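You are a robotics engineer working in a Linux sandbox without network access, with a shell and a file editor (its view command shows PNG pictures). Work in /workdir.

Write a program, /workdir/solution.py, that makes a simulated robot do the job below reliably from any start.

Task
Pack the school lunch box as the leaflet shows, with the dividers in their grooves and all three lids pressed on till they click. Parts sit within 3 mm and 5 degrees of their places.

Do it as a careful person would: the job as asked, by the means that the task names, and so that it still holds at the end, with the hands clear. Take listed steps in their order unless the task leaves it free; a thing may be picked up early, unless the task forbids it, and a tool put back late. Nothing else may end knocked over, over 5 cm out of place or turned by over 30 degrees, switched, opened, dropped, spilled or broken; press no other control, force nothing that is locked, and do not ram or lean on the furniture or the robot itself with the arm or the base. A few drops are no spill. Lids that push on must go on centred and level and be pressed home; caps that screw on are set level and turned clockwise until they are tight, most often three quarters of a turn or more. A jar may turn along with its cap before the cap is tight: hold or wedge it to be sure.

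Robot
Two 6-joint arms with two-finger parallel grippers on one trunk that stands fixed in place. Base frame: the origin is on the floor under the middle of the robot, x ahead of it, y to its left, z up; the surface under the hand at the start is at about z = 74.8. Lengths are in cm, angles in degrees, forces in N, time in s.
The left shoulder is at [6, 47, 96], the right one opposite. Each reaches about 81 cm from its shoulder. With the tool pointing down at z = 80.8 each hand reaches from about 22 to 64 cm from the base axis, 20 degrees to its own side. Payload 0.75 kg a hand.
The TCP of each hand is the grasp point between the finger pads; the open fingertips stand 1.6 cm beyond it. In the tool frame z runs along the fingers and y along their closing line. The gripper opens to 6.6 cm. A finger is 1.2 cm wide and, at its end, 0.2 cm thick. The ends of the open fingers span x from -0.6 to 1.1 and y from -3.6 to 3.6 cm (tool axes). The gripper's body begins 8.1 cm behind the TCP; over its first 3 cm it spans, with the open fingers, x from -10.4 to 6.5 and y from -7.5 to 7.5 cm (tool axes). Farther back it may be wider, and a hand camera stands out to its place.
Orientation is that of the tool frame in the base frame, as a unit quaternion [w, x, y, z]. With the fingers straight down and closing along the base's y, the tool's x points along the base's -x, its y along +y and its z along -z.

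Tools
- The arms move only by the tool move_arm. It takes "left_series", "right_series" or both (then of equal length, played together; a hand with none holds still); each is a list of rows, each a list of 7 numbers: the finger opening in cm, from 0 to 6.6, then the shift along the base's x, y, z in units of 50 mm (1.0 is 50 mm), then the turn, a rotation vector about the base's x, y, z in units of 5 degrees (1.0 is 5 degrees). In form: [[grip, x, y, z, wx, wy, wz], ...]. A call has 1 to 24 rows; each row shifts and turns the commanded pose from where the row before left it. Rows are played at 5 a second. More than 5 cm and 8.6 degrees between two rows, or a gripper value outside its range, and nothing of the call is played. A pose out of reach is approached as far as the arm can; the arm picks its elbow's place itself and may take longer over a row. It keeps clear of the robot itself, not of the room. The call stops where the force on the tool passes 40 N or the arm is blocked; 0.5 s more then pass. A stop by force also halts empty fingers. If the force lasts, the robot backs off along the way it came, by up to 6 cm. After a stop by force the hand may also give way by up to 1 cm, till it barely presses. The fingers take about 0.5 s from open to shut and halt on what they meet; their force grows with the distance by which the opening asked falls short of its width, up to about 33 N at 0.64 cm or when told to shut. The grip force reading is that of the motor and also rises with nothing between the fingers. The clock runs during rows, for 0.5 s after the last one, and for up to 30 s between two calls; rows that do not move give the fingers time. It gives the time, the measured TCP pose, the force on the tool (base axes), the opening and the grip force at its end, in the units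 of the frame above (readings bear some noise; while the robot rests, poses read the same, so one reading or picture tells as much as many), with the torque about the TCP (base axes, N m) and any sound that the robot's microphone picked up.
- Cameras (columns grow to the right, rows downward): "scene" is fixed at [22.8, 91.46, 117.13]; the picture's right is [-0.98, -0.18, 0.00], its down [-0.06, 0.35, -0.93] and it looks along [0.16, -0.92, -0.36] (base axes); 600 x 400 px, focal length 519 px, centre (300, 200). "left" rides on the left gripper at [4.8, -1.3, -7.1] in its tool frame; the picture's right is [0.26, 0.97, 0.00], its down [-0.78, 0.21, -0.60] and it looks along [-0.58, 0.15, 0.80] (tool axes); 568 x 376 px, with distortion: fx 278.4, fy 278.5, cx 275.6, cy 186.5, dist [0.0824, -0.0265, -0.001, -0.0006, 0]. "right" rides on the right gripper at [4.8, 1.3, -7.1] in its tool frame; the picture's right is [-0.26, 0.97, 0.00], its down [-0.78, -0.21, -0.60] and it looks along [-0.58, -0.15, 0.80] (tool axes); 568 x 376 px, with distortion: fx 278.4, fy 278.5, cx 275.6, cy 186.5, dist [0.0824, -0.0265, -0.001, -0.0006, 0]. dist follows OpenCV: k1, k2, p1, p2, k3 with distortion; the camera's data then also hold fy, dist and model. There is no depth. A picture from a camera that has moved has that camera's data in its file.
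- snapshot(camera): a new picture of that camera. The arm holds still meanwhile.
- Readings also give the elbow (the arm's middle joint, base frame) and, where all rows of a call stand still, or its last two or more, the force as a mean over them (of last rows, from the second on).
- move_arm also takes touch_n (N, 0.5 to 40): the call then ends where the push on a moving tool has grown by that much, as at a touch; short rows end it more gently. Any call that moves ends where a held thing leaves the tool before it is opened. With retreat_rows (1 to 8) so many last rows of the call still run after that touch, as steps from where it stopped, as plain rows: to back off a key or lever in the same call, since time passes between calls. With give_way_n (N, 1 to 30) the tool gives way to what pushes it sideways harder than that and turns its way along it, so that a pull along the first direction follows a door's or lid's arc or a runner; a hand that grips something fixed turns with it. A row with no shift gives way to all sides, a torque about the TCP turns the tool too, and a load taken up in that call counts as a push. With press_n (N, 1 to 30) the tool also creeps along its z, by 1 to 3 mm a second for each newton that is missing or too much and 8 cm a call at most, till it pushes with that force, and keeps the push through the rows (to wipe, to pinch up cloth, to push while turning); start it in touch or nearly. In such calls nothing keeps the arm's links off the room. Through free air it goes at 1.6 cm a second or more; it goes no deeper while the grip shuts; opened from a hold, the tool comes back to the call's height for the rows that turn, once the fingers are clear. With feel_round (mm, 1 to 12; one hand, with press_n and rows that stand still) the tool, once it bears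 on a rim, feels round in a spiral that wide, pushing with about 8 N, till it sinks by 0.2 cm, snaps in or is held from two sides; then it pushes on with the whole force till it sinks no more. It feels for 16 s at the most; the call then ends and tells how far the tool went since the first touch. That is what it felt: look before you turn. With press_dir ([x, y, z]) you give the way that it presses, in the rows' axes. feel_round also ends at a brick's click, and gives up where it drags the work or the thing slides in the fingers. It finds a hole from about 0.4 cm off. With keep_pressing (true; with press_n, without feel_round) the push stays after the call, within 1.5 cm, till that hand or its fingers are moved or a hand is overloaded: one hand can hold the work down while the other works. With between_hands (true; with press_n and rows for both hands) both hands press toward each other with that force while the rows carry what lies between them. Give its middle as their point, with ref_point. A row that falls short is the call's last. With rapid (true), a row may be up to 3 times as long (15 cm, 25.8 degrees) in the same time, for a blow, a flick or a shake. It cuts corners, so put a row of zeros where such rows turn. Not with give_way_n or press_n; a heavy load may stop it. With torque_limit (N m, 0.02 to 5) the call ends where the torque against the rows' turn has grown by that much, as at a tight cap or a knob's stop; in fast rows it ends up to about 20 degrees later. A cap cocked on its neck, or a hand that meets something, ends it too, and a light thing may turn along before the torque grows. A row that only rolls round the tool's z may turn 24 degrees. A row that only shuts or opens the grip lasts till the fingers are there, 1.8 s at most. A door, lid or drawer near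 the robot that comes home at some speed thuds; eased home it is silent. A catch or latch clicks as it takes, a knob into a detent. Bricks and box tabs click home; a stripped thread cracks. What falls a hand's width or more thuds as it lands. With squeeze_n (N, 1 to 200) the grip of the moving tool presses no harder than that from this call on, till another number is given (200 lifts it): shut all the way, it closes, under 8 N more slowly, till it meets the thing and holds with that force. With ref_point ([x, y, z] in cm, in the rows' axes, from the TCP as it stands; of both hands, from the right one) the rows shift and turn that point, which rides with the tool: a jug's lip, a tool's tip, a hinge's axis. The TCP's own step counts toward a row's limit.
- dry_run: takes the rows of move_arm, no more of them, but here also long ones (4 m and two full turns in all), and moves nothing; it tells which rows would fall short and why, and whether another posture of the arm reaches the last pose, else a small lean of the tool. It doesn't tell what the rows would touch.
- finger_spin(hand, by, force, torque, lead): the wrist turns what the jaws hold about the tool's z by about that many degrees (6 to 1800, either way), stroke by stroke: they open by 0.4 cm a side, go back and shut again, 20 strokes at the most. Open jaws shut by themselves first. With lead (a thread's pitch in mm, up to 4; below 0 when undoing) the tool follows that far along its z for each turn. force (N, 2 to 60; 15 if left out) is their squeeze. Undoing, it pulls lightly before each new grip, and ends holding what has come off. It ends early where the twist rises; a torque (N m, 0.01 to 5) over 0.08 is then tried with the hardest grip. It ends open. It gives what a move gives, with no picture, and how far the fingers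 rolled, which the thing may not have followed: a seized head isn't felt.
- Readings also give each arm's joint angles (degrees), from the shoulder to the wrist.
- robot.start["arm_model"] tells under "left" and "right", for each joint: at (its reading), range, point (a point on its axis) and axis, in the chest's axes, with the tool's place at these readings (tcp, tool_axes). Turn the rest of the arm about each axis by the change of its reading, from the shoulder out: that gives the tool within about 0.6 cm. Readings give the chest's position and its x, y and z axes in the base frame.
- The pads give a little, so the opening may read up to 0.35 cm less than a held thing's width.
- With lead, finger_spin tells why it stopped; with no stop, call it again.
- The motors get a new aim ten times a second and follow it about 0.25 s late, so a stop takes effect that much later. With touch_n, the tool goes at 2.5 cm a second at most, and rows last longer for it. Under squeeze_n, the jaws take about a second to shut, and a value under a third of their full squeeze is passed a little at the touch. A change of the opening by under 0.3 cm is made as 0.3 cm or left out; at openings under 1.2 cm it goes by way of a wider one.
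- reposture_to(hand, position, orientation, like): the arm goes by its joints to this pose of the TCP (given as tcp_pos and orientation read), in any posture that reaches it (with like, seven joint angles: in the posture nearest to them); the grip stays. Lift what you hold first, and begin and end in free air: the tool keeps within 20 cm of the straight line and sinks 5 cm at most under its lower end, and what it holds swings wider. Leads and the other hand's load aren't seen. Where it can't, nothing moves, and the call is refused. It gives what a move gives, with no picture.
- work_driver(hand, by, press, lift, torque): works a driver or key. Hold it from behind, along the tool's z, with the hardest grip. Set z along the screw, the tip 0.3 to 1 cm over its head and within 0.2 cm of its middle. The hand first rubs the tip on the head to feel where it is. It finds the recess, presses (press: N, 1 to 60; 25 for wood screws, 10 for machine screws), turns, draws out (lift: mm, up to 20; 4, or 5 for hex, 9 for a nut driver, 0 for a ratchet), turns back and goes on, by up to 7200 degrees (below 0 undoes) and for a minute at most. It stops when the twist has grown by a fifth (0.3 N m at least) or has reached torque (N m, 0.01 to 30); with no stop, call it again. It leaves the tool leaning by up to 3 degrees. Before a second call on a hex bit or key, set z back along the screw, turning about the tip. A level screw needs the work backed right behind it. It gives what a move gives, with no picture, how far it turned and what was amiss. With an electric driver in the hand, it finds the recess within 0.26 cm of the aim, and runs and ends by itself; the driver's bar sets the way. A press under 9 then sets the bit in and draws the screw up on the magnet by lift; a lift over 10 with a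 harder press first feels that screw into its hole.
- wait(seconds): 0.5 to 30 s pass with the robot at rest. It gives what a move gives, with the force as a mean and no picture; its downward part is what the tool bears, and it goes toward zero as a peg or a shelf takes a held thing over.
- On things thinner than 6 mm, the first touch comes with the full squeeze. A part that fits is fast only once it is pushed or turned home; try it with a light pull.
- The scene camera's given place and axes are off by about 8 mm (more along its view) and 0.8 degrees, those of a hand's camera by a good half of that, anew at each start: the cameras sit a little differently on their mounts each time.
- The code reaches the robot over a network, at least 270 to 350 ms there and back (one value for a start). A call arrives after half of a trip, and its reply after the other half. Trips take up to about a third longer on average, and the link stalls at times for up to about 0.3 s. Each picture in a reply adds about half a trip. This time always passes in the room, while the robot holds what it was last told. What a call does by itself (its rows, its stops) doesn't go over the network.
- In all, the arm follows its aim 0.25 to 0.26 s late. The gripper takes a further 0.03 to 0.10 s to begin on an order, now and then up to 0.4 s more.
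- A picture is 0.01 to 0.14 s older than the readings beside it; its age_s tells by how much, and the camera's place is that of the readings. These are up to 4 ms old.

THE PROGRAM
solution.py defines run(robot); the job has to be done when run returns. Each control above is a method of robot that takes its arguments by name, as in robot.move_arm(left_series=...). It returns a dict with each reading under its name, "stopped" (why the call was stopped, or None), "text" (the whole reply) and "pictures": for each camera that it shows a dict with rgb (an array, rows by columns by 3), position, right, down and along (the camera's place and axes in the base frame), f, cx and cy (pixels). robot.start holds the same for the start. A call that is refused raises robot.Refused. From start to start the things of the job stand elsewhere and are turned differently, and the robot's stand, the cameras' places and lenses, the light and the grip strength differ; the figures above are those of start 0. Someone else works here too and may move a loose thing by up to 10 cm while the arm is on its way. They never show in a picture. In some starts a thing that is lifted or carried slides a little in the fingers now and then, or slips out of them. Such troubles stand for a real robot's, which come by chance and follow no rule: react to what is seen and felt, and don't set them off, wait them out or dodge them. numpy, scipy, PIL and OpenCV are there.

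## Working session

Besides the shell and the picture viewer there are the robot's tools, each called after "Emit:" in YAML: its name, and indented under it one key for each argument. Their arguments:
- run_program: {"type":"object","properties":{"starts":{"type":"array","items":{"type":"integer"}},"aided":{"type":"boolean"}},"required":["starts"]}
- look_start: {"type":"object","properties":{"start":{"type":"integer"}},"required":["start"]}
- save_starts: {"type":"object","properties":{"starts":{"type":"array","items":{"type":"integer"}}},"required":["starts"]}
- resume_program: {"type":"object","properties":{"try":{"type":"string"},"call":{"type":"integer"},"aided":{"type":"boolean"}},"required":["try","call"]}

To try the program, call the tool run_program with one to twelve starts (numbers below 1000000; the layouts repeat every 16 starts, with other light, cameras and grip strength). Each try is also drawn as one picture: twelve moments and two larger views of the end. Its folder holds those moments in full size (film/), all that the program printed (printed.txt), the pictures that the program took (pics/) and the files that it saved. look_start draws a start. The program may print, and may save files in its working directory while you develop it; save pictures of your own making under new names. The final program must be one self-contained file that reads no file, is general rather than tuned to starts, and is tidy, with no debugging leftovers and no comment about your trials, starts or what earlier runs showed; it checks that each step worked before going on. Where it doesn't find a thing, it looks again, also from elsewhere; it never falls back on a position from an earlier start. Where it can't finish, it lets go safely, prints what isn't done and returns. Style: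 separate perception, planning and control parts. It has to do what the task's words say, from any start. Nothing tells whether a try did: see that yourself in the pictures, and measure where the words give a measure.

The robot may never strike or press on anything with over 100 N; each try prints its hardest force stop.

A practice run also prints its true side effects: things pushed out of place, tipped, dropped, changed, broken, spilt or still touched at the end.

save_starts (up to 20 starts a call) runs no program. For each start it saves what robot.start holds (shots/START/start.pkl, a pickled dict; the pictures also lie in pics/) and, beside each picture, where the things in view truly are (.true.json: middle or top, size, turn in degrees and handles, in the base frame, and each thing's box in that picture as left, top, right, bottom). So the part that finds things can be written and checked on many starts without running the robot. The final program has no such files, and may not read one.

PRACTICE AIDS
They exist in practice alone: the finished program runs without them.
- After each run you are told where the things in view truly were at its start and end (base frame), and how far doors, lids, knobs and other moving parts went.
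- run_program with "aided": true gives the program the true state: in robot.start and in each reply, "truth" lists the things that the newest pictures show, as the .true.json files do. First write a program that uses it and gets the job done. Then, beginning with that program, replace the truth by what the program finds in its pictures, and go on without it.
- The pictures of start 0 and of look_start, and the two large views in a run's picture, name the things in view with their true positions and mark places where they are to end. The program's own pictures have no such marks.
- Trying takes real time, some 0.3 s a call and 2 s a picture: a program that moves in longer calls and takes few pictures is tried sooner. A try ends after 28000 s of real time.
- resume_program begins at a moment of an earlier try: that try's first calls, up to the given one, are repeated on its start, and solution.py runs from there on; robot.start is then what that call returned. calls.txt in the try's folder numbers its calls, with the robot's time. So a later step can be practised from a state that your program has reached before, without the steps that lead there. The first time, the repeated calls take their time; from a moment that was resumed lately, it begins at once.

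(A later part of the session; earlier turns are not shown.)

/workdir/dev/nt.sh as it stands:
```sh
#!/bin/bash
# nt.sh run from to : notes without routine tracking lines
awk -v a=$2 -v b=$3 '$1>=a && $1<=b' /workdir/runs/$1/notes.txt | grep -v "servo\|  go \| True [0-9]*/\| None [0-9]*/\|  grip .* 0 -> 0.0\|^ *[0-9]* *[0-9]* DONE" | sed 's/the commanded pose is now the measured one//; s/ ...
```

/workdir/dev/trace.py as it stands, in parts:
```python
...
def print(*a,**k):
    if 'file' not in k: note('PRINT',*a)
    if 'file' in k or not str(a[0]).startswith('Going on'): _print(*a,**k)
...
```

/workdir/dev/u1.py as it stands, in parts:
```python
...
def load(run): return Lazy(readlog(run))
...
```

```bash
cd /workdir; bash dev/nt.sh 022_start156 190 445 190 | head -120
```

```text
 193 676 INSPECT freezer block true [ 14.34 -31.96 2. ] foot 1.2 y-15 t0 est [ 14.64 -31.92 1.9 ] y74.0 t0.4
 193 676 move_to yellow pot P[62. 22. 74.8] <left c2.3 at[-0.26 0. ] y0 l35 t-90,-15>
 193 676 take yellow pot <left c2.3 at[-0.26 0. ] y0 l35 t-90,-15>
 199 694 grip left 0 -> 5.29 8.0
 200 697 set_down left goal[62. 22. 74.8] 2.0
 210 726 move_to purple pot P[62. 13. 74.8] <left c4.6 at[-0.36 0. ] y0 l40 t-75,-45>
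 210 726 take purple pot <left c4.6 at[-0.36 0. ] y0 l40 t-75,-45>
 216 746 grip left 0 -> 5.43 7.6
 217 748 set_down left goal[62. 13. 74.8] 2.0
 219 754 REPLY stopped in row 9 (left hand): the held thing left the tool; 
 219 754 !! set_down Trouble('the purple pot slipped out of the fingers')
 219 754 !! move_to Trouble('the purple pot slipped out of the fingers')
 219 754 PRINT Going on after a mishap: the purple pot slipped out of the fingers.
 219 754 look_for [purple pot] [58.43 8.19 82.88]
 219 754 anchor
 247 877 #135 r box lid False 18/41 v0.71 
 250 893 found 139 [('purple pot', 0)]
 250 893 move_to freezer block P[46. -3. 74.8] <right c7.3 at[-1.69 0. ] y0 l30 t0,0>
 250 893 take freezer block <right c7.3 at[-1.69 0. ] y0 l30 t0,0>
 261 921 grip right 0 -> 5.32 33.0
 262 924 set_down right goal[46. -3. 74.8] 2.0
 274 956 take freezer block <left c19.8 at[-1.69 0. ] y0 l30 t0,0>
 284 986 grip left 0 -> 5.32 32.7
 285 989 set_down left goal[0. 0. 0.33] 4.869999999999999
 291 1011 LETGO freezer block fall 2.99 true [ 0. -0.1 4.2] foot 3.3 y-91 t1 est [-0.1 -0.04 4.11] y-0.0 t0.1
 299 1033 INSPECT freezer block true [-0.1 0.1 1.2] foot 0.4 y-91 t0 est [0.05 0.04 1.12] y0.4 t0.3
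 299 1033 move_to sandwich P[42. -3. 74.8] <right c2.9 at[0.67 0. ] y0 l-15 t0,180>
 299 1033 take sandwich <right c2.9 at[0.67 0. ] y0 l-15 t0,180>
 306 1055 grip right 0 -> 4.59 4.1
 307 1058 set_down right goal[42. -3. 74.8] 2.0
 315 1083 take sandwich <left c5.6 at[-0.06 0. ] y0 l30 t180,0>
 324 1110 grip left 0 -> 4.65 4.1
 325 1113 set_down left goal[3.5 0. 1.88] 3.3199999999999994
 335 1150 LETGO sandwich fall 0.61 true [ 3.5 -0.04 3.8 ] foot 2.3 y89 t1 est [ 3.55 -0.04 3.78] y-0.2 t0.2
 343 1171 INSPECT sandwich true [3.4 0.06 3.4 ] foot 2.0 y86 t0 est [ 3.48 -0. 3.29] y-1.8 t0.2
 343 1171 move_to sandwich P[42. -3. 74.8] <right c1.6 at[0.12 0. ] y0 l20 t0,0>
 343 1171 take sandwich <right c1.6 at[0.12 0. ] y0 l20 t0,0>
 348 1188 grip right 0 -> 4.7 3.1
 349 1191 set_down right goal[42. -3. 74.8] 2.0
 358 1218 take sandwich <left c5.8 at[0.03 0. ] y0 l25 t0,0>
 362 1232 #182 l sandwich False 23/81 v0.48 
 362 1232 #182 adopt sandwich m1.01 [45.99 -1.28 74.81] y1 t0 [45.1, -1.5, 76.2]
 362 1232 look_for [sandwich] [45.99 -1.28 74.81]
 370 1266 found 186 []
 370 1266 move_to sandwich P[42. -3. 74.8] <right c19.5 at[ 0.29 -0.2 ] y-1 l10 t0,0>
 370 1266 take sandwich <right c19.5 at[ 0.29 -0.2 ] y-1 l10 t0,0>
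 377 1289 grip right 0 -> 5.04 3.5
 378 1292 set_down right goal[42. -3. 74.8] 2.0
 379 1295 REPLY stopped in row 5 (right hand): the held thing left the tool; 
 379 1295 anchor
 380 1296 !! set_down Trouble('the sandwich slipped out of the fingers')
 380 1296 !! move_to Trouble('the sandwich slipped out of the fingers')
 380 1296 PRINT Going on after a mishap: the sandwich slipped out of the fingers.
 380 1296 look_for [sandwich] [45.92 -1.44 82.05]
 386 1321 found 192 []
 386 1321 PRINT Going on after a mishap: the sandwich can't be reached.
 386 1321 move_to yellow pot P[64. 22. 74.8] <left c2.4 at[-0.26 0. ] y0 l35 t0,-30>
 386 1321 take yellow pot <left c2.4 at[-0.26 0. ] y0 l35 t0,-30>
 391 1344 grip left 0 -> 5.26 8.9
 392 1347 set_down left goal[64. 22. 74.8] 2.0
 400 1369 PRINT Going on after a mishap: the sandwich is in the way and can't be set aside.
 400 1369 PRINT Going on after a mishap: the sandwich is in the way and can't be set aside.
 400 1369 move_to yellow pot P[68. 22. 74.8] <left c4.0 at[-0.36 0. ] y0 l40 t-15,-30>
 400 1369 take yellow pot <left c4.0 at[-0.36 0. ] y0 l40 t-15,-30>
 408 1400 grip left 0 -> 5.26 9.0
 409 1403 set_down left goal[68. 22. 74.8] 2.0
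 420 1431 PRINT Going on after a mishap: the sandwich is in the way and can't be set aside.
 420 1431 PRINT Going on after a mishap: the sandwich is in the way and can't be set aside.
 420 1431 move_to yellow pot P[70. 22. 74.8] <left c5.9 at[-0.36 0. ] y0 l40 t0,-15>
 420 1431 take yellow pot <left c5.9 at[-0.36 0. ] y0 l40 t0,-15>
 430 1463 grip left 0 -> 5.26 8.1
 431 1466 set_down left goal[70. 22. 74.8] 2.0
 440 1490 PRINT Going on after a mishap: the sandwich is in the way and can't be set aside.
 440 1490 PRINT Going on after a mishap: the sandwich is in the way and can't be set aside.
 440 1490 PRINT Going on after a mishap: the sandwich is in the way and can't be set aside.
 440 1490 PRINT Going on after a mishap: the sandwich is in the way and can't be set aside.
 440 1490 PRINT Going on after a mishap: the sandwich is in the way and can't be set aside.
 440 1490 PRINT Going on after a mishap: the sandwich is in the way and can't be set aside.
 440 1490 PRINT Going on after a mishap: the sandwich can't be reached.
 440 1490 PRINT Going on after a mishap: the sandwich is in the way and can't be set aside.
 440 1490 PRINT Going on after a mishap: the sandwich is in the way and can't be set aside.
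 440 1490 PRINT Going on after a mishap: the sandwich is in the way and can't be set aside.
 440 1490 PRINT Going on after a mishap: the sandwich is in the way and can't be set aside.
 440 1490 PRINT Going on after a mishap: the sandwich is in the way and can't be set aside.
 440 1490 PRINT Going on after a mishap: the sandwich is in the way and can't be set aside.
 440 1490 PRINT Giving up: the sandwich can't be put in its place.
 442 1525 PRINT Not done: sandwich, purple pot, yellow pot, purple pot lid, yellow pot lid, muffin, satsuma, box lid.
 442 1525 END real 1912 cpu 156 pictures 204 MB 215
```

```bash
cd /workdir; for d in runs/01[6-9]_* runs/02*; do n=$(grep -c "left the tool" $d/notes.txt); if [ $n -gt 0 ]; then echo "${d##*/} $(grep -o 'mishap: the [a-z ]* slipped' $d/notes.txt | sed 's/mishap: the //; s/ slipped//' | tr '\n' ',') => $(grep -E 'PRINT (The lunch|Giving)' $d/notes.txt | cut -c18-90)"; fi; done; ls -d runs/01[6-9]_* runs/02* | wc -l
```

```text
018_start79 satsuma,purple pot, => 
019_start75 long divider, => Giving up: the long divider isn't to be seen.
020_start115 freezer block,box lid, => The lunch box is packed and closed.
020_start120 freezer block, => The lunch box is packed and closed.
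021_start131 sandwich, => Giving up: the sandwich can't be put in its place.
021_start133  => Giving up: the long divider can't be put in its place.
021_start136 long divider, => The lunch box is packed and closed.
021_start140 box lid, => Giving up: the box lid isn't to be seen.
022_start154 long divider, => Giving up: the long divider isn't to be seen.
022_start156 purple pot,sandwich, => Giving up: the sandwich can't be put in its place.
76
```

```bash
cd /workdir; cat src/e_things.py src/f_scene.py
```

```text
# =============================================================================
# Perception: what the things and the grippers look like
# =============================================================================
TABLE = 74.8
BOX_FLOOR = 0.33
MAT_HEIGHT = 1.2
MAT_HALF = (14.5, 13.5)
POT_LID_SEAT = 4.47
BOX_LID_SEAT = 3.9

TEAL = Colour((150, 165, 198, 207), (0.12, 0.28), (8, 20))
BLUE_TO_GREEN = 1.09  # in the box's teal, under white light
PALE_TEAL = Colour((142, 160, 205, 215), (0.08, 0.18), (8, 20))
BLUE = Colour((194, 203, 228, 240), (0.15, 0.35), (20, 40))
PURPLE = Colour((232, 248, 300, 325), (0.1, 0.3), (8, 20))
YELLOW = Colour((34, 43, 64, 72), (0.15, 0.35), (25, 50))
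GREEN = Colour((56, 64, 105, 130), (0.15, 0.35), (15, 30))
ORANGE = Colour((12, 20, 50, 58), (0.35, 0.65), (40, 110))
CREAM = Colour((15, 28, 66, 80), (-1, 0, 0.35, 0.6), (70, 150))
CRUST = Colour((26, 33, 50, 58), (-1, 0, 0.72, 0.9), (35, 70))
BROWN = Colour((-50, -35, 18, 28), (0.12, 0.3), (0, 5, 130, 230))
WOOD = Colour((8, 16, 38, 46), (0.25, 0.4), (15, 30))
GREY = Colour((-200, -190, 190, 200), (-1, 0, 0.2, 0.38), (10, 25))
BLACK = Colour((-200, -190, 190, 200), (-1, 0, 1, 2), (-1, 0, 70, 130))


def bread(hsv):
    """A soft test for bread, which is cream in the light and brownish in the shade."""
    return np.maximum(CREAM(hsv), CRUST(hsv))


def pale_on_blue(hsv):
    """A soft test for thin marks that are paler than the blue round them."""
    white = hsv[..., 2] * (1 - hsv[..., 1])
    ground = cv2.morphologyEx(white, cv2.MORPH_OPEN, np.ones((9, 9)))
    return np.interp((white - ground) / (ground + 10), [0.1, 0.3], [0, 1]) * BLUE(hsv)


class Kind:
    """A kind of thing. Its frame stands on the middle of its foot; fingers close along its y.

    It looks the same after a turn by its period, and a round thing has the period 0.
    Its outline counts only above some lowest height."""

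    def __init__(self, name, period, looks, body=None, soft=False, lowest=-np.inf):
        self.name, self.period, self.looks, self.soft, self.lowest = name, period, looks, soft, lowest
        self.body = body or [solid for _, solids in looks for solid in solids]
        self.packed = self
        self.wire = np.vstack([solid.wire() for solid in self.body])
        self.height = self.wire[:, 2].max()
        self.radius = np.linalg.norm(self.wire[:, :2], axis=1).max()
        self.foot = self.wire[self.wire[:, 2] < 0.3]

    def once_packed(self, lowest, looks=None):
        """Note what to go by in the box, where low edges lie in shade or against their own colour."""
        self.packed = Kind(self.name, self.period, looks or self.looks, self.body, lowest=lowest)
        return self


@functools.lru_cache(maxsize=None)
def squashed(kind, millimetres):
    """A soft kind as it looks between the fingers."""
    scale = np.array([1, min(millimetres / 20 / kind.wire[:, 1].max(), 1), 1])
    return Kind(kind.name, kind.period, [(colour, [Solid(solid.corners * scale) for solid in solids])
                                         for colour, solids in kind.looks])


def oval(radius, half_height, centre, lowest):
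    """The profile of an ellipsoid, from a latitude up."""
    angles = np.linspace(lowest, 88, int((90 - lowest) / 12) + 2) * DEG
    return list(zip(radius * np.cos(angles), centre + half_height * np.sin(angles)))


def pot_kinds(name, colour):
    """A snack pot, its lid, and the two as one."""
    cup = lathe((2.15, 0), (2.3, 0.15), (2.53, 4.0))
    collar = lathe((2.67, 3.95), (2.77, 4.1), (2.56, 4.9), (2.46, 5.0))
    lid, lid_on = [lathe((2.83, z), (2.85, z + 1.09), (2.74, z + 1.2)) for z in (0, POT_LID_SEAT)]
    return (Kind(f"{name} pot", 0, [(colour, [cup, collar])]).once_packed(3.9),
            Kind(f"{name} pot lid", 0, [(colour, [lid])]).once_packed(0.5),
            Kind(f"closed {name} pot", 0, [(colour, [cup, collar, lid_on])]).once_packed(3.9))


BOX = Kind("lunch box", 180, [(TEAL, [Solid(oblong(7.8, 10.8, 4.6, 0.6), oblong(7.8, 10.8, 0.3, 0.6),
                                            oblong(7.6, 10.6, 0, 0.6)), slab(8.2, 11.2, 3.45, 3.75, 0.1)])],
           [block((s * 7.5, s * 7.8), (-10.8, 10.8), (0, 4.6)) for s in (1, -1)]
           + [block((-7.8, 7.8), (s * 10.5, s * 10.8), (0, 4.6)) for s in (1, -1)]
           + [block((s * 7.8, s * 8.2), (-11.2, 11.2), (3.45, 3.75)) for s in (1, -1)]
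           + [block((-8.2, 8.2), (s * 10.8, s * 11.2), (3.45, 3.75)) for s in (1, -1)])
MAT = Kind("mat", 180, [(GREY, [slab(*MAT_HALF, 0, MAT_HEIGHT, 1.0, 0.1)])])
LONG_DIVIDER = Kind("long divider", 360, [(GREEN, [slab(7.45, 0.15, 0, 4.1), block((-0.5, 0.5), (0, 0.65), (0, 3.9))])])
SHORT_DIVIDER = Kind("short divider", 180, [(ORANGE, [slab(3.3, 0.15, 0, 4.1)])])
FREEZER_BLOCK = Kind("freezer block", 180, [(BLUE, [slab(6.8, 2.7, 0, 1.55, 0.5, 0.25)])]).once_packed(0, [
    (pale_on_blue, [block((x - 0.18, x + 0.18), (-2, 2), (1.55, 1.6)) for x in 1.3 * np.arange(-4, 5)]),
    (BLUE, [slab(6.8, 2.7, 1.05, 1.55, 0.5, 0.24)])])
SANDWICH = Kind("sandwich", 180, [(bread, [slab(3.1, 2.6, 0, 2.7, 0.3, 0.1)])], soft=True)
PURPLE_POT, PURPLE_LID, CLOSED_PURPLE_POT = pot_kinds("purple", PURPLE)
YELLOW_POT, YELLOW_LID, CLOSED_YELLOW_POT = pot_kinds("yellow", YELLOW)
MUFFIN = Kind("muffin", 0, [(BROWN, [lathe((1.85, 0), (2.55, 2.8)), lathe((2.4, 2.55), *oval(2.7, 1.7, 2.95, 0))])],
              soft=True).once_packed(2.7, [(BROWN, [lathe((2.4, 2.8), *oval(2.72, 1.7, 3.2, 0))])])
SATSUMA = Kind("satsuma", 0, [(ORANGE, [lathe(*oval(2.7, 2.25, 1.9, -57.5))])],
               soft=True).once_packed(2.0, [(ORANGE, [lathe(*oval(2.7, 2.25, 2.25, -57.5))])])
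BOX_LID = Kind("box lid", 180, [(GREEN, [slab(4.0, 0.75, 3.0, 5.0, 0.3, 0.15)]),
                                (PALE_TEAL, [slab(11.15, 8.15, 0, 3.0, 0.15)])]).once_packed(2.0)

DIVIDERS = (LONG_DIVIDER, SHORT_DIVIDER)
LIDS = (PURPLE_LID, YELLOW_LID, BOX_LID)

FINGERTIP = np.array([0.45, 0.0, 1.6])


@functools.lru_cache(maxsize=None)
def finger_solids(millimetres):
    blade = [(0.96, 0, 1.6), (-0.07, 0, 1.6), (0.96, 0.07, 1.6), (-0.07, 0.07, 1.6),
             (-2.39, 0.59, -5.5), (2.45, 0.5, -5.5), (2.1, 2.35, -3.9), (-1.9, 2.35, -3.9)]
    root = list(itertools.product((-2, 3.05), (0.1, 2.9), (-5.15, -7.5))) + [(2.1, 2.9, -4.3), (2.1, 0.1, -4.3)]
    return [Solid((np.array(part) + Y * millimetres / 20) * [1, sign, 1]) for part in (blade, root) for sign in (1, -1)]


def fingers(opening):
    return finger_solids(int(round(opening * 10)))


PALM = [block((-3.2, 3), (-7.6, 7.6), (-10.2, -8.1)), block((3, 6.5), (-2.8, 2.8), (-9.5, -7.1)),
        block((-11.5, -3), (-3.5, 3.5), (-14, -9.9)), block((-3.5, 3), (-3, 3), (-22, -10))]


def finger_edges(opening):
    """Points on those edges of the fingers that the hand's own camera sees sharply, and their directions."""
    corners = np.array([(0.96, 0, 1.6), (-0.07, 0, 1.6), (-1.57, 0.38, -3), (0.96, 0.07, 1.6), (1.91, 1.96, -3)])
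    points, tangents = [], []
    for sign in (1, -1):
        placed = (corners + Y * opening / 2) * [1, sign, 1]
        for a, b, shares in [(0, 1, np.linspace(0.25, 0.75, 8)), (1, 2, np.linspace(0.05, 0.8, 24)),
                             (4, 3, np.linspace(0.45, 0.95, 20))]:
            points += [placed[a] + share * (placed[b] - placed[a]) for share in shares]
            tangents += [sign * (placed[a] - placed[b])] * len(shares)
    return np.array(points), np.array(tangents)


# =============================================================================
# Perception: finding things and keeping track of them
# =============================================================================
class Thing(Frame):
    """One of the things; sightings counts the pictures that showed it where it is believed to be.

    It is doubtful if it has gone from its place, until several pictures have been searched for it."""

    def __init__(self, belief, kind):
        super().__init__(belief, None, np.eye(4), np.zeros(6))
        self.kind, self.sightings, self.doubtful = kind, 0, False
        self.grips_tried = []

    def lose(self):
        self.sightings, self.doubtful = 0, True

    @property
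    def place(self):
        return self.pose[:3, 3]

    @property
    def middle(self):
        return apply(self.pose, Z * self.kind.height / 2)


class View:
    """A picture, and the frame of the camera that took it."""

    def __init__(self, scene, picture, camera):
        self.scene, self.picture, self.camera = scene, picture, camera
        self.grippers = [(inverse(hand.tool.pose) @ camera.pose, fingers(hand.opening) + PALM * (hand.camera is not camera))
                         for hand in scene.hands.values()]

    def frozen(self):
        """The same view, to be kept while the camera moves on."""
        view = copy.copy(self)
        view.camera = Frame(Belief(), None, self.camera.pose, np.zeros(6))
        view.camera.belief.covariance = self.scene.belief.spread(self.camera, self.scene.box)
        return view

    def blur(self, at):
        """How unsure the camera's own pose makes a pose in the room."""
        rows = self.camera.sensitivity(at)
        return rows @ self.camera.belief.covariance @ rows.T + np.diag([0.1, 0.1, 0.1, 0.3, 0.3, 0.3]) ** 2

    def warmth(self):
        """By what factor the picture has too little blue, judged by the box."""
        pixels = self.picture.pixels(apply(inverse(self.camera.pose) @ self.scene.box.pose, 0.8 * BOX.wire))
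        teal = sample(self.picture.mask(TEAL), pixels) * self.picture.inside(pixels)
        _, green, blue = teal @ sample(self.picture.rgb, pixels) + 1
        return np.clip(BLUE_TO_GREEN * green / blue, 0.85, 1.25)

    def screens(self, without=None):
        """The grippers and things that may hide something."""
        skipped = [without, *self.scene.fittings] if without is self.scene.box else [without]
        return self.grippers + [(inverse(thing.pose) @ self.camera.pose, thing.kind.body)
                                for thing in self.scene.known() if thing not in skipped]

    def outlines(self, kind, screens):
        """The function that gives a kind's visible outlines for a pose in the camera's frame."""
        looks = [(*look, kind.lowest) for look in kind.looks]
        if kind is BOX:
            looks += [(*look, BOX.height - 0.3) for look in self.scene.fittings.values()]

        def parts(seen):
            found = []
            for colour, solids, lowest in looks:
                points, tangents = silhouette(self.picture, solids, seen)
                high = points[:, 2] > lowest
                found.append((colour, *in_view(self.picture, points[high], tangents[high], solids, seen, screens)))
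            return [part for part in found if len(part[1])]
        return parts

    def fit(self, kind, guess, spread, screens):
        """Fit a kind near a pose in the room, and note how much of its outline was in view."""
        fit = Fit(self.picture, self.outlines(kind, screens), inverse(self.camera.pose) @ guess, spread)
        whole = sum(len(silhouette(self.picture, solids, fit.pose)[0]) for _, solids in kind.looks[-1:])
        fit.visible = fit.expected / max(whole / len(kind.looks[-1][1]) ** 0.8, 1)
        return fit

    def support(self, kind, yaw, places, bare):
        """How well the picture bears out a kind's outline, at each of some places close together."""
        picture, to_camera = self.picture, inverse(self.camera.pose)
        seen = to_camera @ flat_pose(*places.mean(0), yaw)
        shifts = (places - places.mean(0)) @ to_camera[:3, :3].T
        score = np.zeros(len(places))
        for colour, solids in kind.looks:
            spacing = solids[0].radius * picture.focal[0] / max(seen[2, 3], 5) / 8
            points, tangents = silhouette(picture, solids, seen, spacing)
            points, _, normals = in_view(picture, points, tangents, solids, seen, [], margin=-150)
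            if len(points) < 8:
                continue
            pixels = picture.pixels(apply(seen, points) + shifts[:, None])
            clear = picture.inside(pixels) * sample(bare, pixels)
            for reach in (2.5, max(grid_step(kind) * picture.focal[0] / seen[2, 3], 4)):
                inner, outer = pixels - reach * normals, pixels + reach * normals
                step = np.linalg.norm(sample(picture.tones, inner) - sample(picture.tones, outer), axis=-1)
                like = sample(picture.mask(colour), inner) * (1 - 0.65 * sample(picture.mask(colour), outer))
                score += (clear * like * step / (step + 0.094)).mean(1) / 2 / len(kind.looks)
        return score

    def guesses(self, kind, around, radius, yaws):
        """The few flat poses within a radius at which a kind most likely stands."""
        picture, scene, step = self.picture, self.scene, grid_step(kind)
        offsets = np.array(list(itertools.product(np.arange(-radius, radius, step), repeat=2)))
        spots = around[:2] + offsets[np.linalg.norm(offsets, axis=1) < radius]
        places = np.c_[spots, scene.ground(kind, spots)]
        colour, solids = kind.looks[0]
        ahead = apply(inverse(self.camera.pose), places + Z * solids[0].middle[2])
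        pixels = picture.pixels(ahead)
        likely = picture.inside(pixels) & (ahead[:, 2] > 3) & scene.on_table(places)
        likely &= sample(cv2.blur(picture.mask(colour), (15, 15)), pixels[None])[0] > 0.1
        places = places[likely]
        grid = np.stack(np.meshgrid(*[np.arange(0, size, 4) for size in picture.size]), -1)
        bare = ~hidden(picture.rays(grid), np.inf, self.grippers)
        bare = cv2.resize(as_bytes(bare), tuple(picture.size.tolist()))
        cells = np.unique(places[:, :2] // (10 * step), axis=0, return_inverse=True)[1].ravel()
        scored = [np.zeros((0, 5))]
        for cell, yaw in itertools.product(np.unique(cells), yaws):
            group = places[cells == cell]
            scored.append(np.c_[group, np.full(len(group), yaw), self.support(kind, yaw, group, bare)])
        scored, best = np.vstack(scored), []
        while len(scored) and len(best) < 5 and scored[:, 4].max() > 0.12:
            best.append(scored[np.argmax(scored[:, 4])])
            apart = np.linalg.norm(scored[:, :2] - best[-1][:2], axis=1) > 3.5 * step
            scored = scored[apart | (np.abs(wrap(scored[:, 3] - best[-1][3], 180)) > 50)]
        return [flat_pose(*row[:4]) for row in best]


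def grid_step(kind):
    return max(0.6, kind.radius / 12)


class TableMap:
    """The table from above as the pictures show it: wood counts for one, grey for minus one."""
    CELL = 0.5

    def __init__(self):
        self.xs, self.ys = np.arange(10, 85, self.CELL), np.arange(-70, 80, self.CELL)
        self.points = np.stack(np.meshgrid(self.xs, self.ys, [TABLE + 0.8], indexing="ij"), -1)[:, :, 0]
        self.votes, self.weights = np.zeros((2, len(self.xs), len(self.ys)))

    def add(self, view):
        picture, ahead = view.picture, apply(inverse(view.camera.pose), self.points)
        pixels = picture.pixels(ahead)
< truncated lines 288-318 >
...e(profile, np.repeat([-1, 1], 5), "same") * (self.xs < corners[:, 0].min())
        return self.xs[np.argmax(rises)] if rises.max() > 2.5 else corners[:, 0].min()


class Scene:
    """Everything that is known about the hands and the things."""
    FLAT = np.array([0.6, 0.6, 0.04, 0.2, 0.2, 5.0])
    LEANING = np.array([0.6, 0.6, 0.3, 4.0, 4.0, 6.0])
    IN_GRIP = np.array([0.3, 0.08, 0.3, 1.0, 5.0, 1.0])

    def __init__(self, kinds):
        self.belief = Belief()
        self.hands = {side: Hand(self.belief, side) for side in SIDES}
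        self.box = Thing(self.belief, BOX)
        self.mats = [Thing(self.belief, MAT) for _ in range(2)]
        self.parts = [Thing(self.belief, kind) for kind in kinds]
        self.things = [self.box] + self.parts
        self.fittings = {}
        self.near_edge, self.far_edge = 0.0, 85.0

    def known(self):
        """The loose things whose places are known."""
        return [thing for thing in self.things if thing.sightings]

    def tracked(self):
        return [thing for thing in self.known() if thing not in self.fittings]

    def packed(self):
        return [thing for thing in self.known() if thing.parent and not self.holder(thing)]

    def holder(self, thing):
        return next((hand for hand in self.hands.values() if hand.held is thing), None)

    def free_sides(self):
        return [side for side, hand in self.hands.items() if not hand.held]

    def fix(self, divider, local):
        """A divider sits in its grooves: from now on its top edge counts as a part of the box."""
        self.belief.reset(divider, self.box, local, np.zeros(6))
        colour, solids = divider.kind.looks[0]
        self.fittings[divider] = (colour, [Solid(apply(local, solids[0].corners))])

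    def on_table(self, places):
        return (places[..., 0] > self.near_edge - 1.5) & (places[..., 0] < self.far_edge)

    def settle_mats(self, table_map):
        """Take the two mats and the room to work in from a map; False if it doesn't show them well."""
        found = [table_map.mat(self.box.place, sign) for sign in (1, -1)]
        if min(score for _, score in found) < 0.8:
            return False
        for mat, (at, _) in zip(self.mats, found):
            mat.local, mat.sightings = at, 1
        self.near_edge = table_map.near_edge(self.mats)
        self.far_edge = max(apply(mat.pose, MAT.foot)[:, 0].max() for mat in self.mats) + 3
        return True

    def ground(self, kind, spots):
        """The height at which a thing would stand at each spot."""
        heights = np.full(len(spots), TABLE)
        bases = [(mat, MAT_HALF, MAT_HEIGHT) for mat in self.mats]
        bases += [(self.box, (7.5, 10.5), BOX_LID_SEAT + 0.2 if kind is BOX_LID else BOX_FLOOR)]
        bases += [(part, (7.5, 3.0), BOX_FLOOR + part.kind.height) for part in self.packed()
                  if part.kind is FREEZER_BLOCK and kind is not BOX_LID]
        for base, half, height in bases:
            if base.sightings and base.kind is not kind:
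                inside = np.abs(apply(inverse(base.pose), np.c_[spots, heights])[:, :2]) < half
                heights[inside.all(1)] = TABLE + height
        return heights

    def rests(self, kind, near):
        """The ways a thing may rest near a pose, flat or leaning on a mat's edge: (pose, sigmas)."""
        spot, yaw = near[:2, 3], yaw_of(near)
        heights = set(self.ground(kind, spot + 0.7 * np.array([[0, 0], [1, 0], [-1, 0], [0, 1], [0, -1]])))
        ways = [(flat_pose(*spot, height, yaw), self.FLAT) for height in heights]
        if kind is not BOX and np.linalg.norm(spot - self.box.place[:2]) < 11:
            ways += [(flat_pose(*spot, max(heights), yaw), self.LEANING)]
        for mat in [mat for mat in self.mats if mat.sightings]:
            local = apply(inverse(mat.pose), near[:3, 3])[:2]
            beyond = np.abs(local) - MAT_HALF
            outward = mat.pose[:3, np.argmax(beyond)] * np.sign(local[np.argmax(beyond)])
            extent = (kind.foot @ about_z(yaw).T @ outward).max()
            if -0.8 < beyond.max() < extent + 0.8:
                angle = np.arctan2(MAT_HEIGHT, max(beyond.max(), 0.3) + extent)
                rotation = turn(np.cross(Z, outward) * angle / DEG) @ about_z(yaw)
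                ways.append((pose((*spot, TABLE + extent * np.sin(angle)), rotation), self.LEANING))
        return ways

    def absorb(self, view, frame, fit, floor, slack=None):
        """Take in a fit. Where it is too surprising, the frame has moved within its slack."""
        rows, values = fit.measurement(inverse(view.camera.pose) @ frame.pose)
        noise = np.eye(len(values)) + rows @ np.diag(np.square(floor)) @ rows.T
        rows = rows @ self.belief.relative(frame, view.camera)
        if slack is not None and self.belief.surprise(rows, values, noise) > 20:
            self.belief.doubt(frame, slack)
        self.belief.update(rows, values, noise)

    @staticmethod
    def floor(kind):
        """How far a fit may be off, whatever the number of its points."""
        return [0.03, 0.03, 0.05] + [1.2 / kind.radius] * 3 if kind.period else [0.04, 0.04, 0.08, 1.0, 1.0, 1.0]

    def appearance(self, thing):
        holder = self.holder(thing)
        if holder and thing.kind.soft:
            return squashed(thing.kind, int(holder.opening * 10 + 1))
        return thing.kind.packed if thing.parent and not holder else thing.kind

    def chances(self, thing):
        """Where else a thing may be and within what slack, to be tried if less than some share of its outline fits."""
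        holder = self.holder(thing)
        if not holder:
            return [(thing.pose, self.FLAT, 0.8)] + [(thing.pose, self.LEANING, 0.6)] * bool(thing.parent)
        swings = [pose(FINGERTIP, about_y(angle)) @ pose(-FINGERTIP) for angle in (12, -12, 24, -24, 36, -36)]
        return [(thing.pose, self.IN_GRIP, 0.8)] + [(holder.tool.pose @ swing @ thing.local, self.IN_GRIP, 0.6)
                                                    for swing in swings]

    def track(self, view, thing):
        """Whether the picture shows a thing about where it is believed to be; None if it can't tell.

        That the box has moved, or a held thing has swung round, is only believed if it fits far better."""
        screens, kind, chances = view.screens(thing), self.appearance(thing), self.chances(thing)
        spread = self.belief.spread(thing, view.camera) + np.diag([0.06, 0.06, 0.06, 0.3, 0.3, 0.3]) ** 2
        fit, needed = view.fit(kind, thing.pose, spread, screens), chances[0][1]
        if fit.expected < (20 if fit.visible > 0.2 else 55):
            return None
        for guess, slack, enough in chances:
            if fit.share < enough:
                wider = view.fit(kind, guess, spread + np.diag(slack) ** 2, screens)
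                leap = np.abs(step_of(inverse(thing.pose) @ guess))
                least = 0.7 + 0.3 * fit.share if thing is self.box or leap.max() > 1 else 0
                if wider.matched > fit.matched / enough + 4 and wider.share > least:
                    fit, needed = wider, slack + leap
        if fit.share < 0.55:
            return False if fit.visible > 0.45 and fit.share < 0.45 else None
        self.absorb(view, thing, fit, self.floor(kind), needed)
        thing.sightings += 1
        return True

    def weigh(self, view, kind, near, screens, visible):
        """Convincing fits of the ways to rest near a pose: (merit, kind, fit, resting pose, its sigmas)."""
        found = []
        for rest, sigmas in self.rests(kind, near):
            for turned in [rest] + [rest @ flat_pose(0, 0, 0, 180)] * (kind.period == 360):
                blur = view.blur(turned)
                fit = view.fit(kind, turned, blur + np.diag(sigmas) ** 2, screens)
                step = step_of(inverse(turned) @ view.camera.pose @ fit.pose)
                strain = step @ np.linalg.solve(blur + np.diag(sigmas * [3, 3, 1, 1, 1, 3]) ** 2, step)
                merit = fit.share - 0.01 * strain - 0.02 * (sigmas is self.LEANING)
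                if fit.visible > visible and fit.expected > 20 and merit > 0.68:
                    found.append((merit + 0.1 * min(fit.visible, 1), kind, fit, turned, sigmas))
        return found

    def candidates(self, view, kind, around, radius):
        yaws = np.arange(0, 180, 60 / kind.radius) if kind.period else [0]
        if kind is BOX:
            yaws = np.arange(-40, 41, 8)
        screens, found = view.screens(), []
        wide = np.diag(self.FLAT * [1, 1, 4, 10, 10, 1] * grid_step(kind) / 0.6) ** 2
        for guess in view.guesses(kind, around, radius, yaws):
            rough = view.fit(kind, guess, view.blur(guess) + wide, screens)
            if rough.share > 0.35:
                found += self.weigh(view, kind, view.camera.pose @ rough.pose, screens, 0.5)
        return found

    def adopt(self, view, thing, candidates):
        _, kind, fit, rest, sigmas = max(candidates, key=lambda entry: entry[0])
        self.belief.reset(thing, None, rest, sigmas * [3, 3, 1, 1, 1, 3 * bool(kind.period)])
        self.absorb(view, thing, fit, self.floor(kind))

    def search(self, view, thing, around, radius):
        """Look for a thing in one picture; True if it is found."""
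        sightings, thing.sightings = thing.sightings, 0
        found = [entry for entry in self.candidates(view, thing.kind, around, radius) if not self.taken(thing.kind, entry[3])]
        if found:
            self.adopt(view, thing, found)
        thing.sightings, thing.doubtful = sightings + bool(found), thing is not self.box
        return bool(found)

    def reconsider(self, view, thing):
        """From close by, decide anew which way round a thing is; True if it was seen."""
        found = self.weigh(view, thing.kind, thing.pose, view.screens(thing), 0.3)
        if found:
            self.adopt(view, thing, found)
        return bool(found)

    def follow(self, view, thing):
        """Track a thing, and look round it if it has been moved; None if the picture can't tell."""
        seen = self.track(view, thing)
        if seen is False and not thing.parent:
            return self.search(view, thing, thing.place, 13)
        return seen

    def taken(self, kind, at):
        """Whether a known thing already fills the room that a thing at this pose would need."""
        for other in self.known():
            if kind is BOX and other.parent or kind is BOX_LID and (other.parent or other is self.box):
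                continue
            points = apply(inverse(other.pose) @ at, kind.wire * 0.8 + Z * 0.1 * kind.height)
            middles = np.linalg.norm(apply(at, Z * kind.height / 2) - other.middle)
            if middles < 1.5 or any((solid.distance(points) < 0).any() for solid in other.kind.body):
                return True
        return False

    def locate_fingers(self, hand, pictures):
        """Fit the open fingers: they alone stay dark in pictures from different places."""
        picture = Picture({**pictures[0].data, "rgb": np.sort([picture.rgb for picture in pictures], 0)[-2]})
        points, tangents = finger_edges(hand.opening)
        spread = self.belief.spread(hand.tool, hand.camera) + np.diag([0.15, 0.15, 0.15, 0.1, 0.1, 0.1]) ** 2
        fit = Fit(picture, lambda seen: [(BLACK, *in_view(picture, points, tangents, [], seen, []))],
                  inverse(hand.camera.local), spread)
        if fit.share > 0.6:
            self.absorb(View(self, picture, hand.camera), hand.tool, fit, [0.01, 0.01, 0.02, 0.03, 0.03, 0.03])
        return fit.share > 0.6


class Claim(Thing):
    """A thing as one picture seems to show it, to be borne out by other pictures."""

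    def __init__(self, kind, rest, sigmas):
        super().__init__(Belief(), kind)
        self.belief.reset(self, None, rest, sigmas)
        self.rest, self.sigmas, self.marks = rest, sigmas, []

    @property
    def merit(self):
        """The mean mark without the worst fifth; few marks count for less."""
        marks = sorted(self.marks)[(len(self.marks) + 1) // 5:]
        return sum(marks) / (len(marks) + 0.3)

    def covers(self, kind, rest, sigmas):
        """Whether that would be the same claim again."""
        shift, turned = np.abs(rest - self.rest)[:3, 3], wrap(yaw_of(rest) - yaw_of(self.rest), kind.period or 1)
        return kind is self.kind and sigmas is self.sigmas and (shift < (0.5, 0.5, 0.3)).all() and abs(turned) < 8

    def hear(self, view):
        """Mark how well a view agrees, if it shows the place."""
        blur = view.blur(self.pose)
        fit = view.fit(self.kind, self.pose, self.belief.covariance + blur, view.screens())
        if fit.visible > 0.4 and fit.expected > 20:
            rows, values = fit.measurement(inverse(view.camera.pose) @ self.pose)
            noise = np.eye(len(values)) + rows @ (blur + np.diag(np.square(Scene.floor(self.kind)))) @ rows.T
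            self.marks.append(fit.share - 0.015 * min(self.belief.surprise(rows, values, noise), 20))
            if self.marks[-1] > 0.6:
                self.belief.update(rows, values, noise)
                self.sightings += 1


class Census:
    """Finds some things in several pictures together. The claims that they bear out best win."""

    def __init__(self, scene, things):
        self.scene, self.things = scene, things
        self.views, self.claims = [], []
        for thing in things:
            thing.sightings, thing.doubtful = 0, False

    def add(self, view, around):
        """Take in a frozen view, and place the things anew; True once all of them are certain."""
        for thing in self.things:
            thing.sightings = 0
        for claim in self.claims:
            claim.hear(view)
        self.views.insert(0, view)
        for kind in dict.fromkeys(thing.kind for thing in self.things):
            for _, _, _, rest, sigmas in self.scene.candidates(view, kind, around, 35):
                if not any(claim.covers(kind, rest, sigmas) for claim in self.claims):
                    self.claims.append(Claim(kind, rest, sigmas))
                    for witness in self.views:
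                        self.claims[-1].hear(witness)
        return self.settle() == len(self.things)

    def settle(self):
        """Give each thing the best claim that leaves room for the others; how many are certain."""
        certain = 0
        for claim in sorted(self.claims, key=lambda claim: -claim.merit):
            thing = next((thing for thing in self.things if thing.kind is claim.kind and not thing.sightings), None)
            if thing and claim.merit > 0.58 and not self.scene.taken(claim.kind, claim.pose):
                sigmas = claim.sigmas * [0.6, 0.6, 1, 1, 1, 0.5 * bool(claim.kind.period)]
                self.scene.belief.reset(thing, None, claim.pose, sigmas)
                thing.sightings = claim.sightings
                certain += claim.sightings > 2 and claim.merit > 0.7
        return certain
```

```bash
cd /workdir; cat dev/rb.py; ls runs/022_start154 runs/022_start154/film; ls runs/022_start154/pics | sed -n '55,75p'; python3 - <<'E'
import pickle
def logs(r):
    f=open(f'runs/{r}/log.pkls','rb'); out=[]
    while True:
        try: out.append(pickle.load(f))
        except EOFError: return out
L=logs('022_start154'); print(L[-1]['truth']['long divider'])
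L=logs('022_start156'); print(L[-1]['truth']['purple snack pot'])
L=logs('019_start75'); print(L[-1]['truth']['long divider'])
E
```

```text
exec(open('/workdir/dev/u1.py').read())
import re
class R:
    start=pickle.load(open('/workdir/shots/0/start.pkl','rb')); Refused=KeyError
def rebuild(run,i):
    L=load(run); s=L[i]
    job=Job(R); sc=job.scene
    for t,(n,P,k) in zip(sc.things,s['things']): t.kind,t.local,t.sightings=KINDS[n],P,k
    for m,P in zip(sc.mats,s['mats']): m.local,m.sightings=P,1
    sc.near_edge,sc.far_edge=map(float,re.findall(r'mats True edges (\S+) (\S+)',open(f'/workdir/runs/{run}/notes.txt').read())[-1])
    for t in sc.parts:
        if t.sightings and (np.abs(apply(inverse(sc.box.pose),t.place)[:2])<(8,11)).all() and t.place[2]<80: t.parent,t.local=sc.box,inverse(sc.box.pose)@t.local
    for k,(T,o) in s['tools'].items(): sc.hands[k].flange.readings=joints_for(k,T); sc.hands[k].opening=o
    job.tray=sc.mats[0]
    return job,sc,L
runs/022_start154:
calls.txt
film
film.png
log.pkls
moves.pkl
notes.txt
pics
printed.txt
solution.py

runs/022_start154/film:
00_0s.png
01_28s.png
02_57s.png
03_133s.png
04_173s.png
05_223s.png
06_280s.png
07_352s.png
08_440s.png
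09_619s.png
10_783s.png
11_965s.png
090_right.json
090_right.png
093_right.json
093_right.png
107_left.json
107_left.png
110_right.json
110_right.png
114_left.json
114_left.png
117_left.json
117_left.png
122_left.json
122_left.png
127_left.json
127_left.png
130_left.json
130_left.png
132_left.json
132_left.png
134_left.json
[{'name': 'long divider', 'centre': [39.6, 28.8, 78.1], 'size': [0.8, 14.9, 4.1], 'yaw': 0.0, 'tilt': 4, 'foot_top_z': [76.0, 80.1]}, {'name': 'long divider', 'centre': [42.0, 28.4, 78.1], 'size': [0.8, 14.9, 4.1], 'yaw': 0.0, 'tilt': 73, 'foot_top_z': [77.1, 79.0]}]
[{'name': 'purple snack pot', 'centre': [62.2, 3.8, 77.4], 'size': [5.5, 5.5, 5.0], 'yaw': -90.0, 'tilt': 83, 'foot_top_z': [73.9, 80.8]}]
[{'name': 'long divider', 'centre': [34.8, 33.1, 75.8], 'size': [0.8, 14.9, 4.1], 'yaw': -180.0, 'tilt': 108, 'foot_top_z': [74.8, 76.8]}, {'name': 'long divider', 'centre': [42.0, 1.9, 77.2], 'size': [0.8, 14.9, 4.1], 'yaw': 90.0, 'tilt': 0, 'foot_top_z': [75.2, 79.3]}]
```

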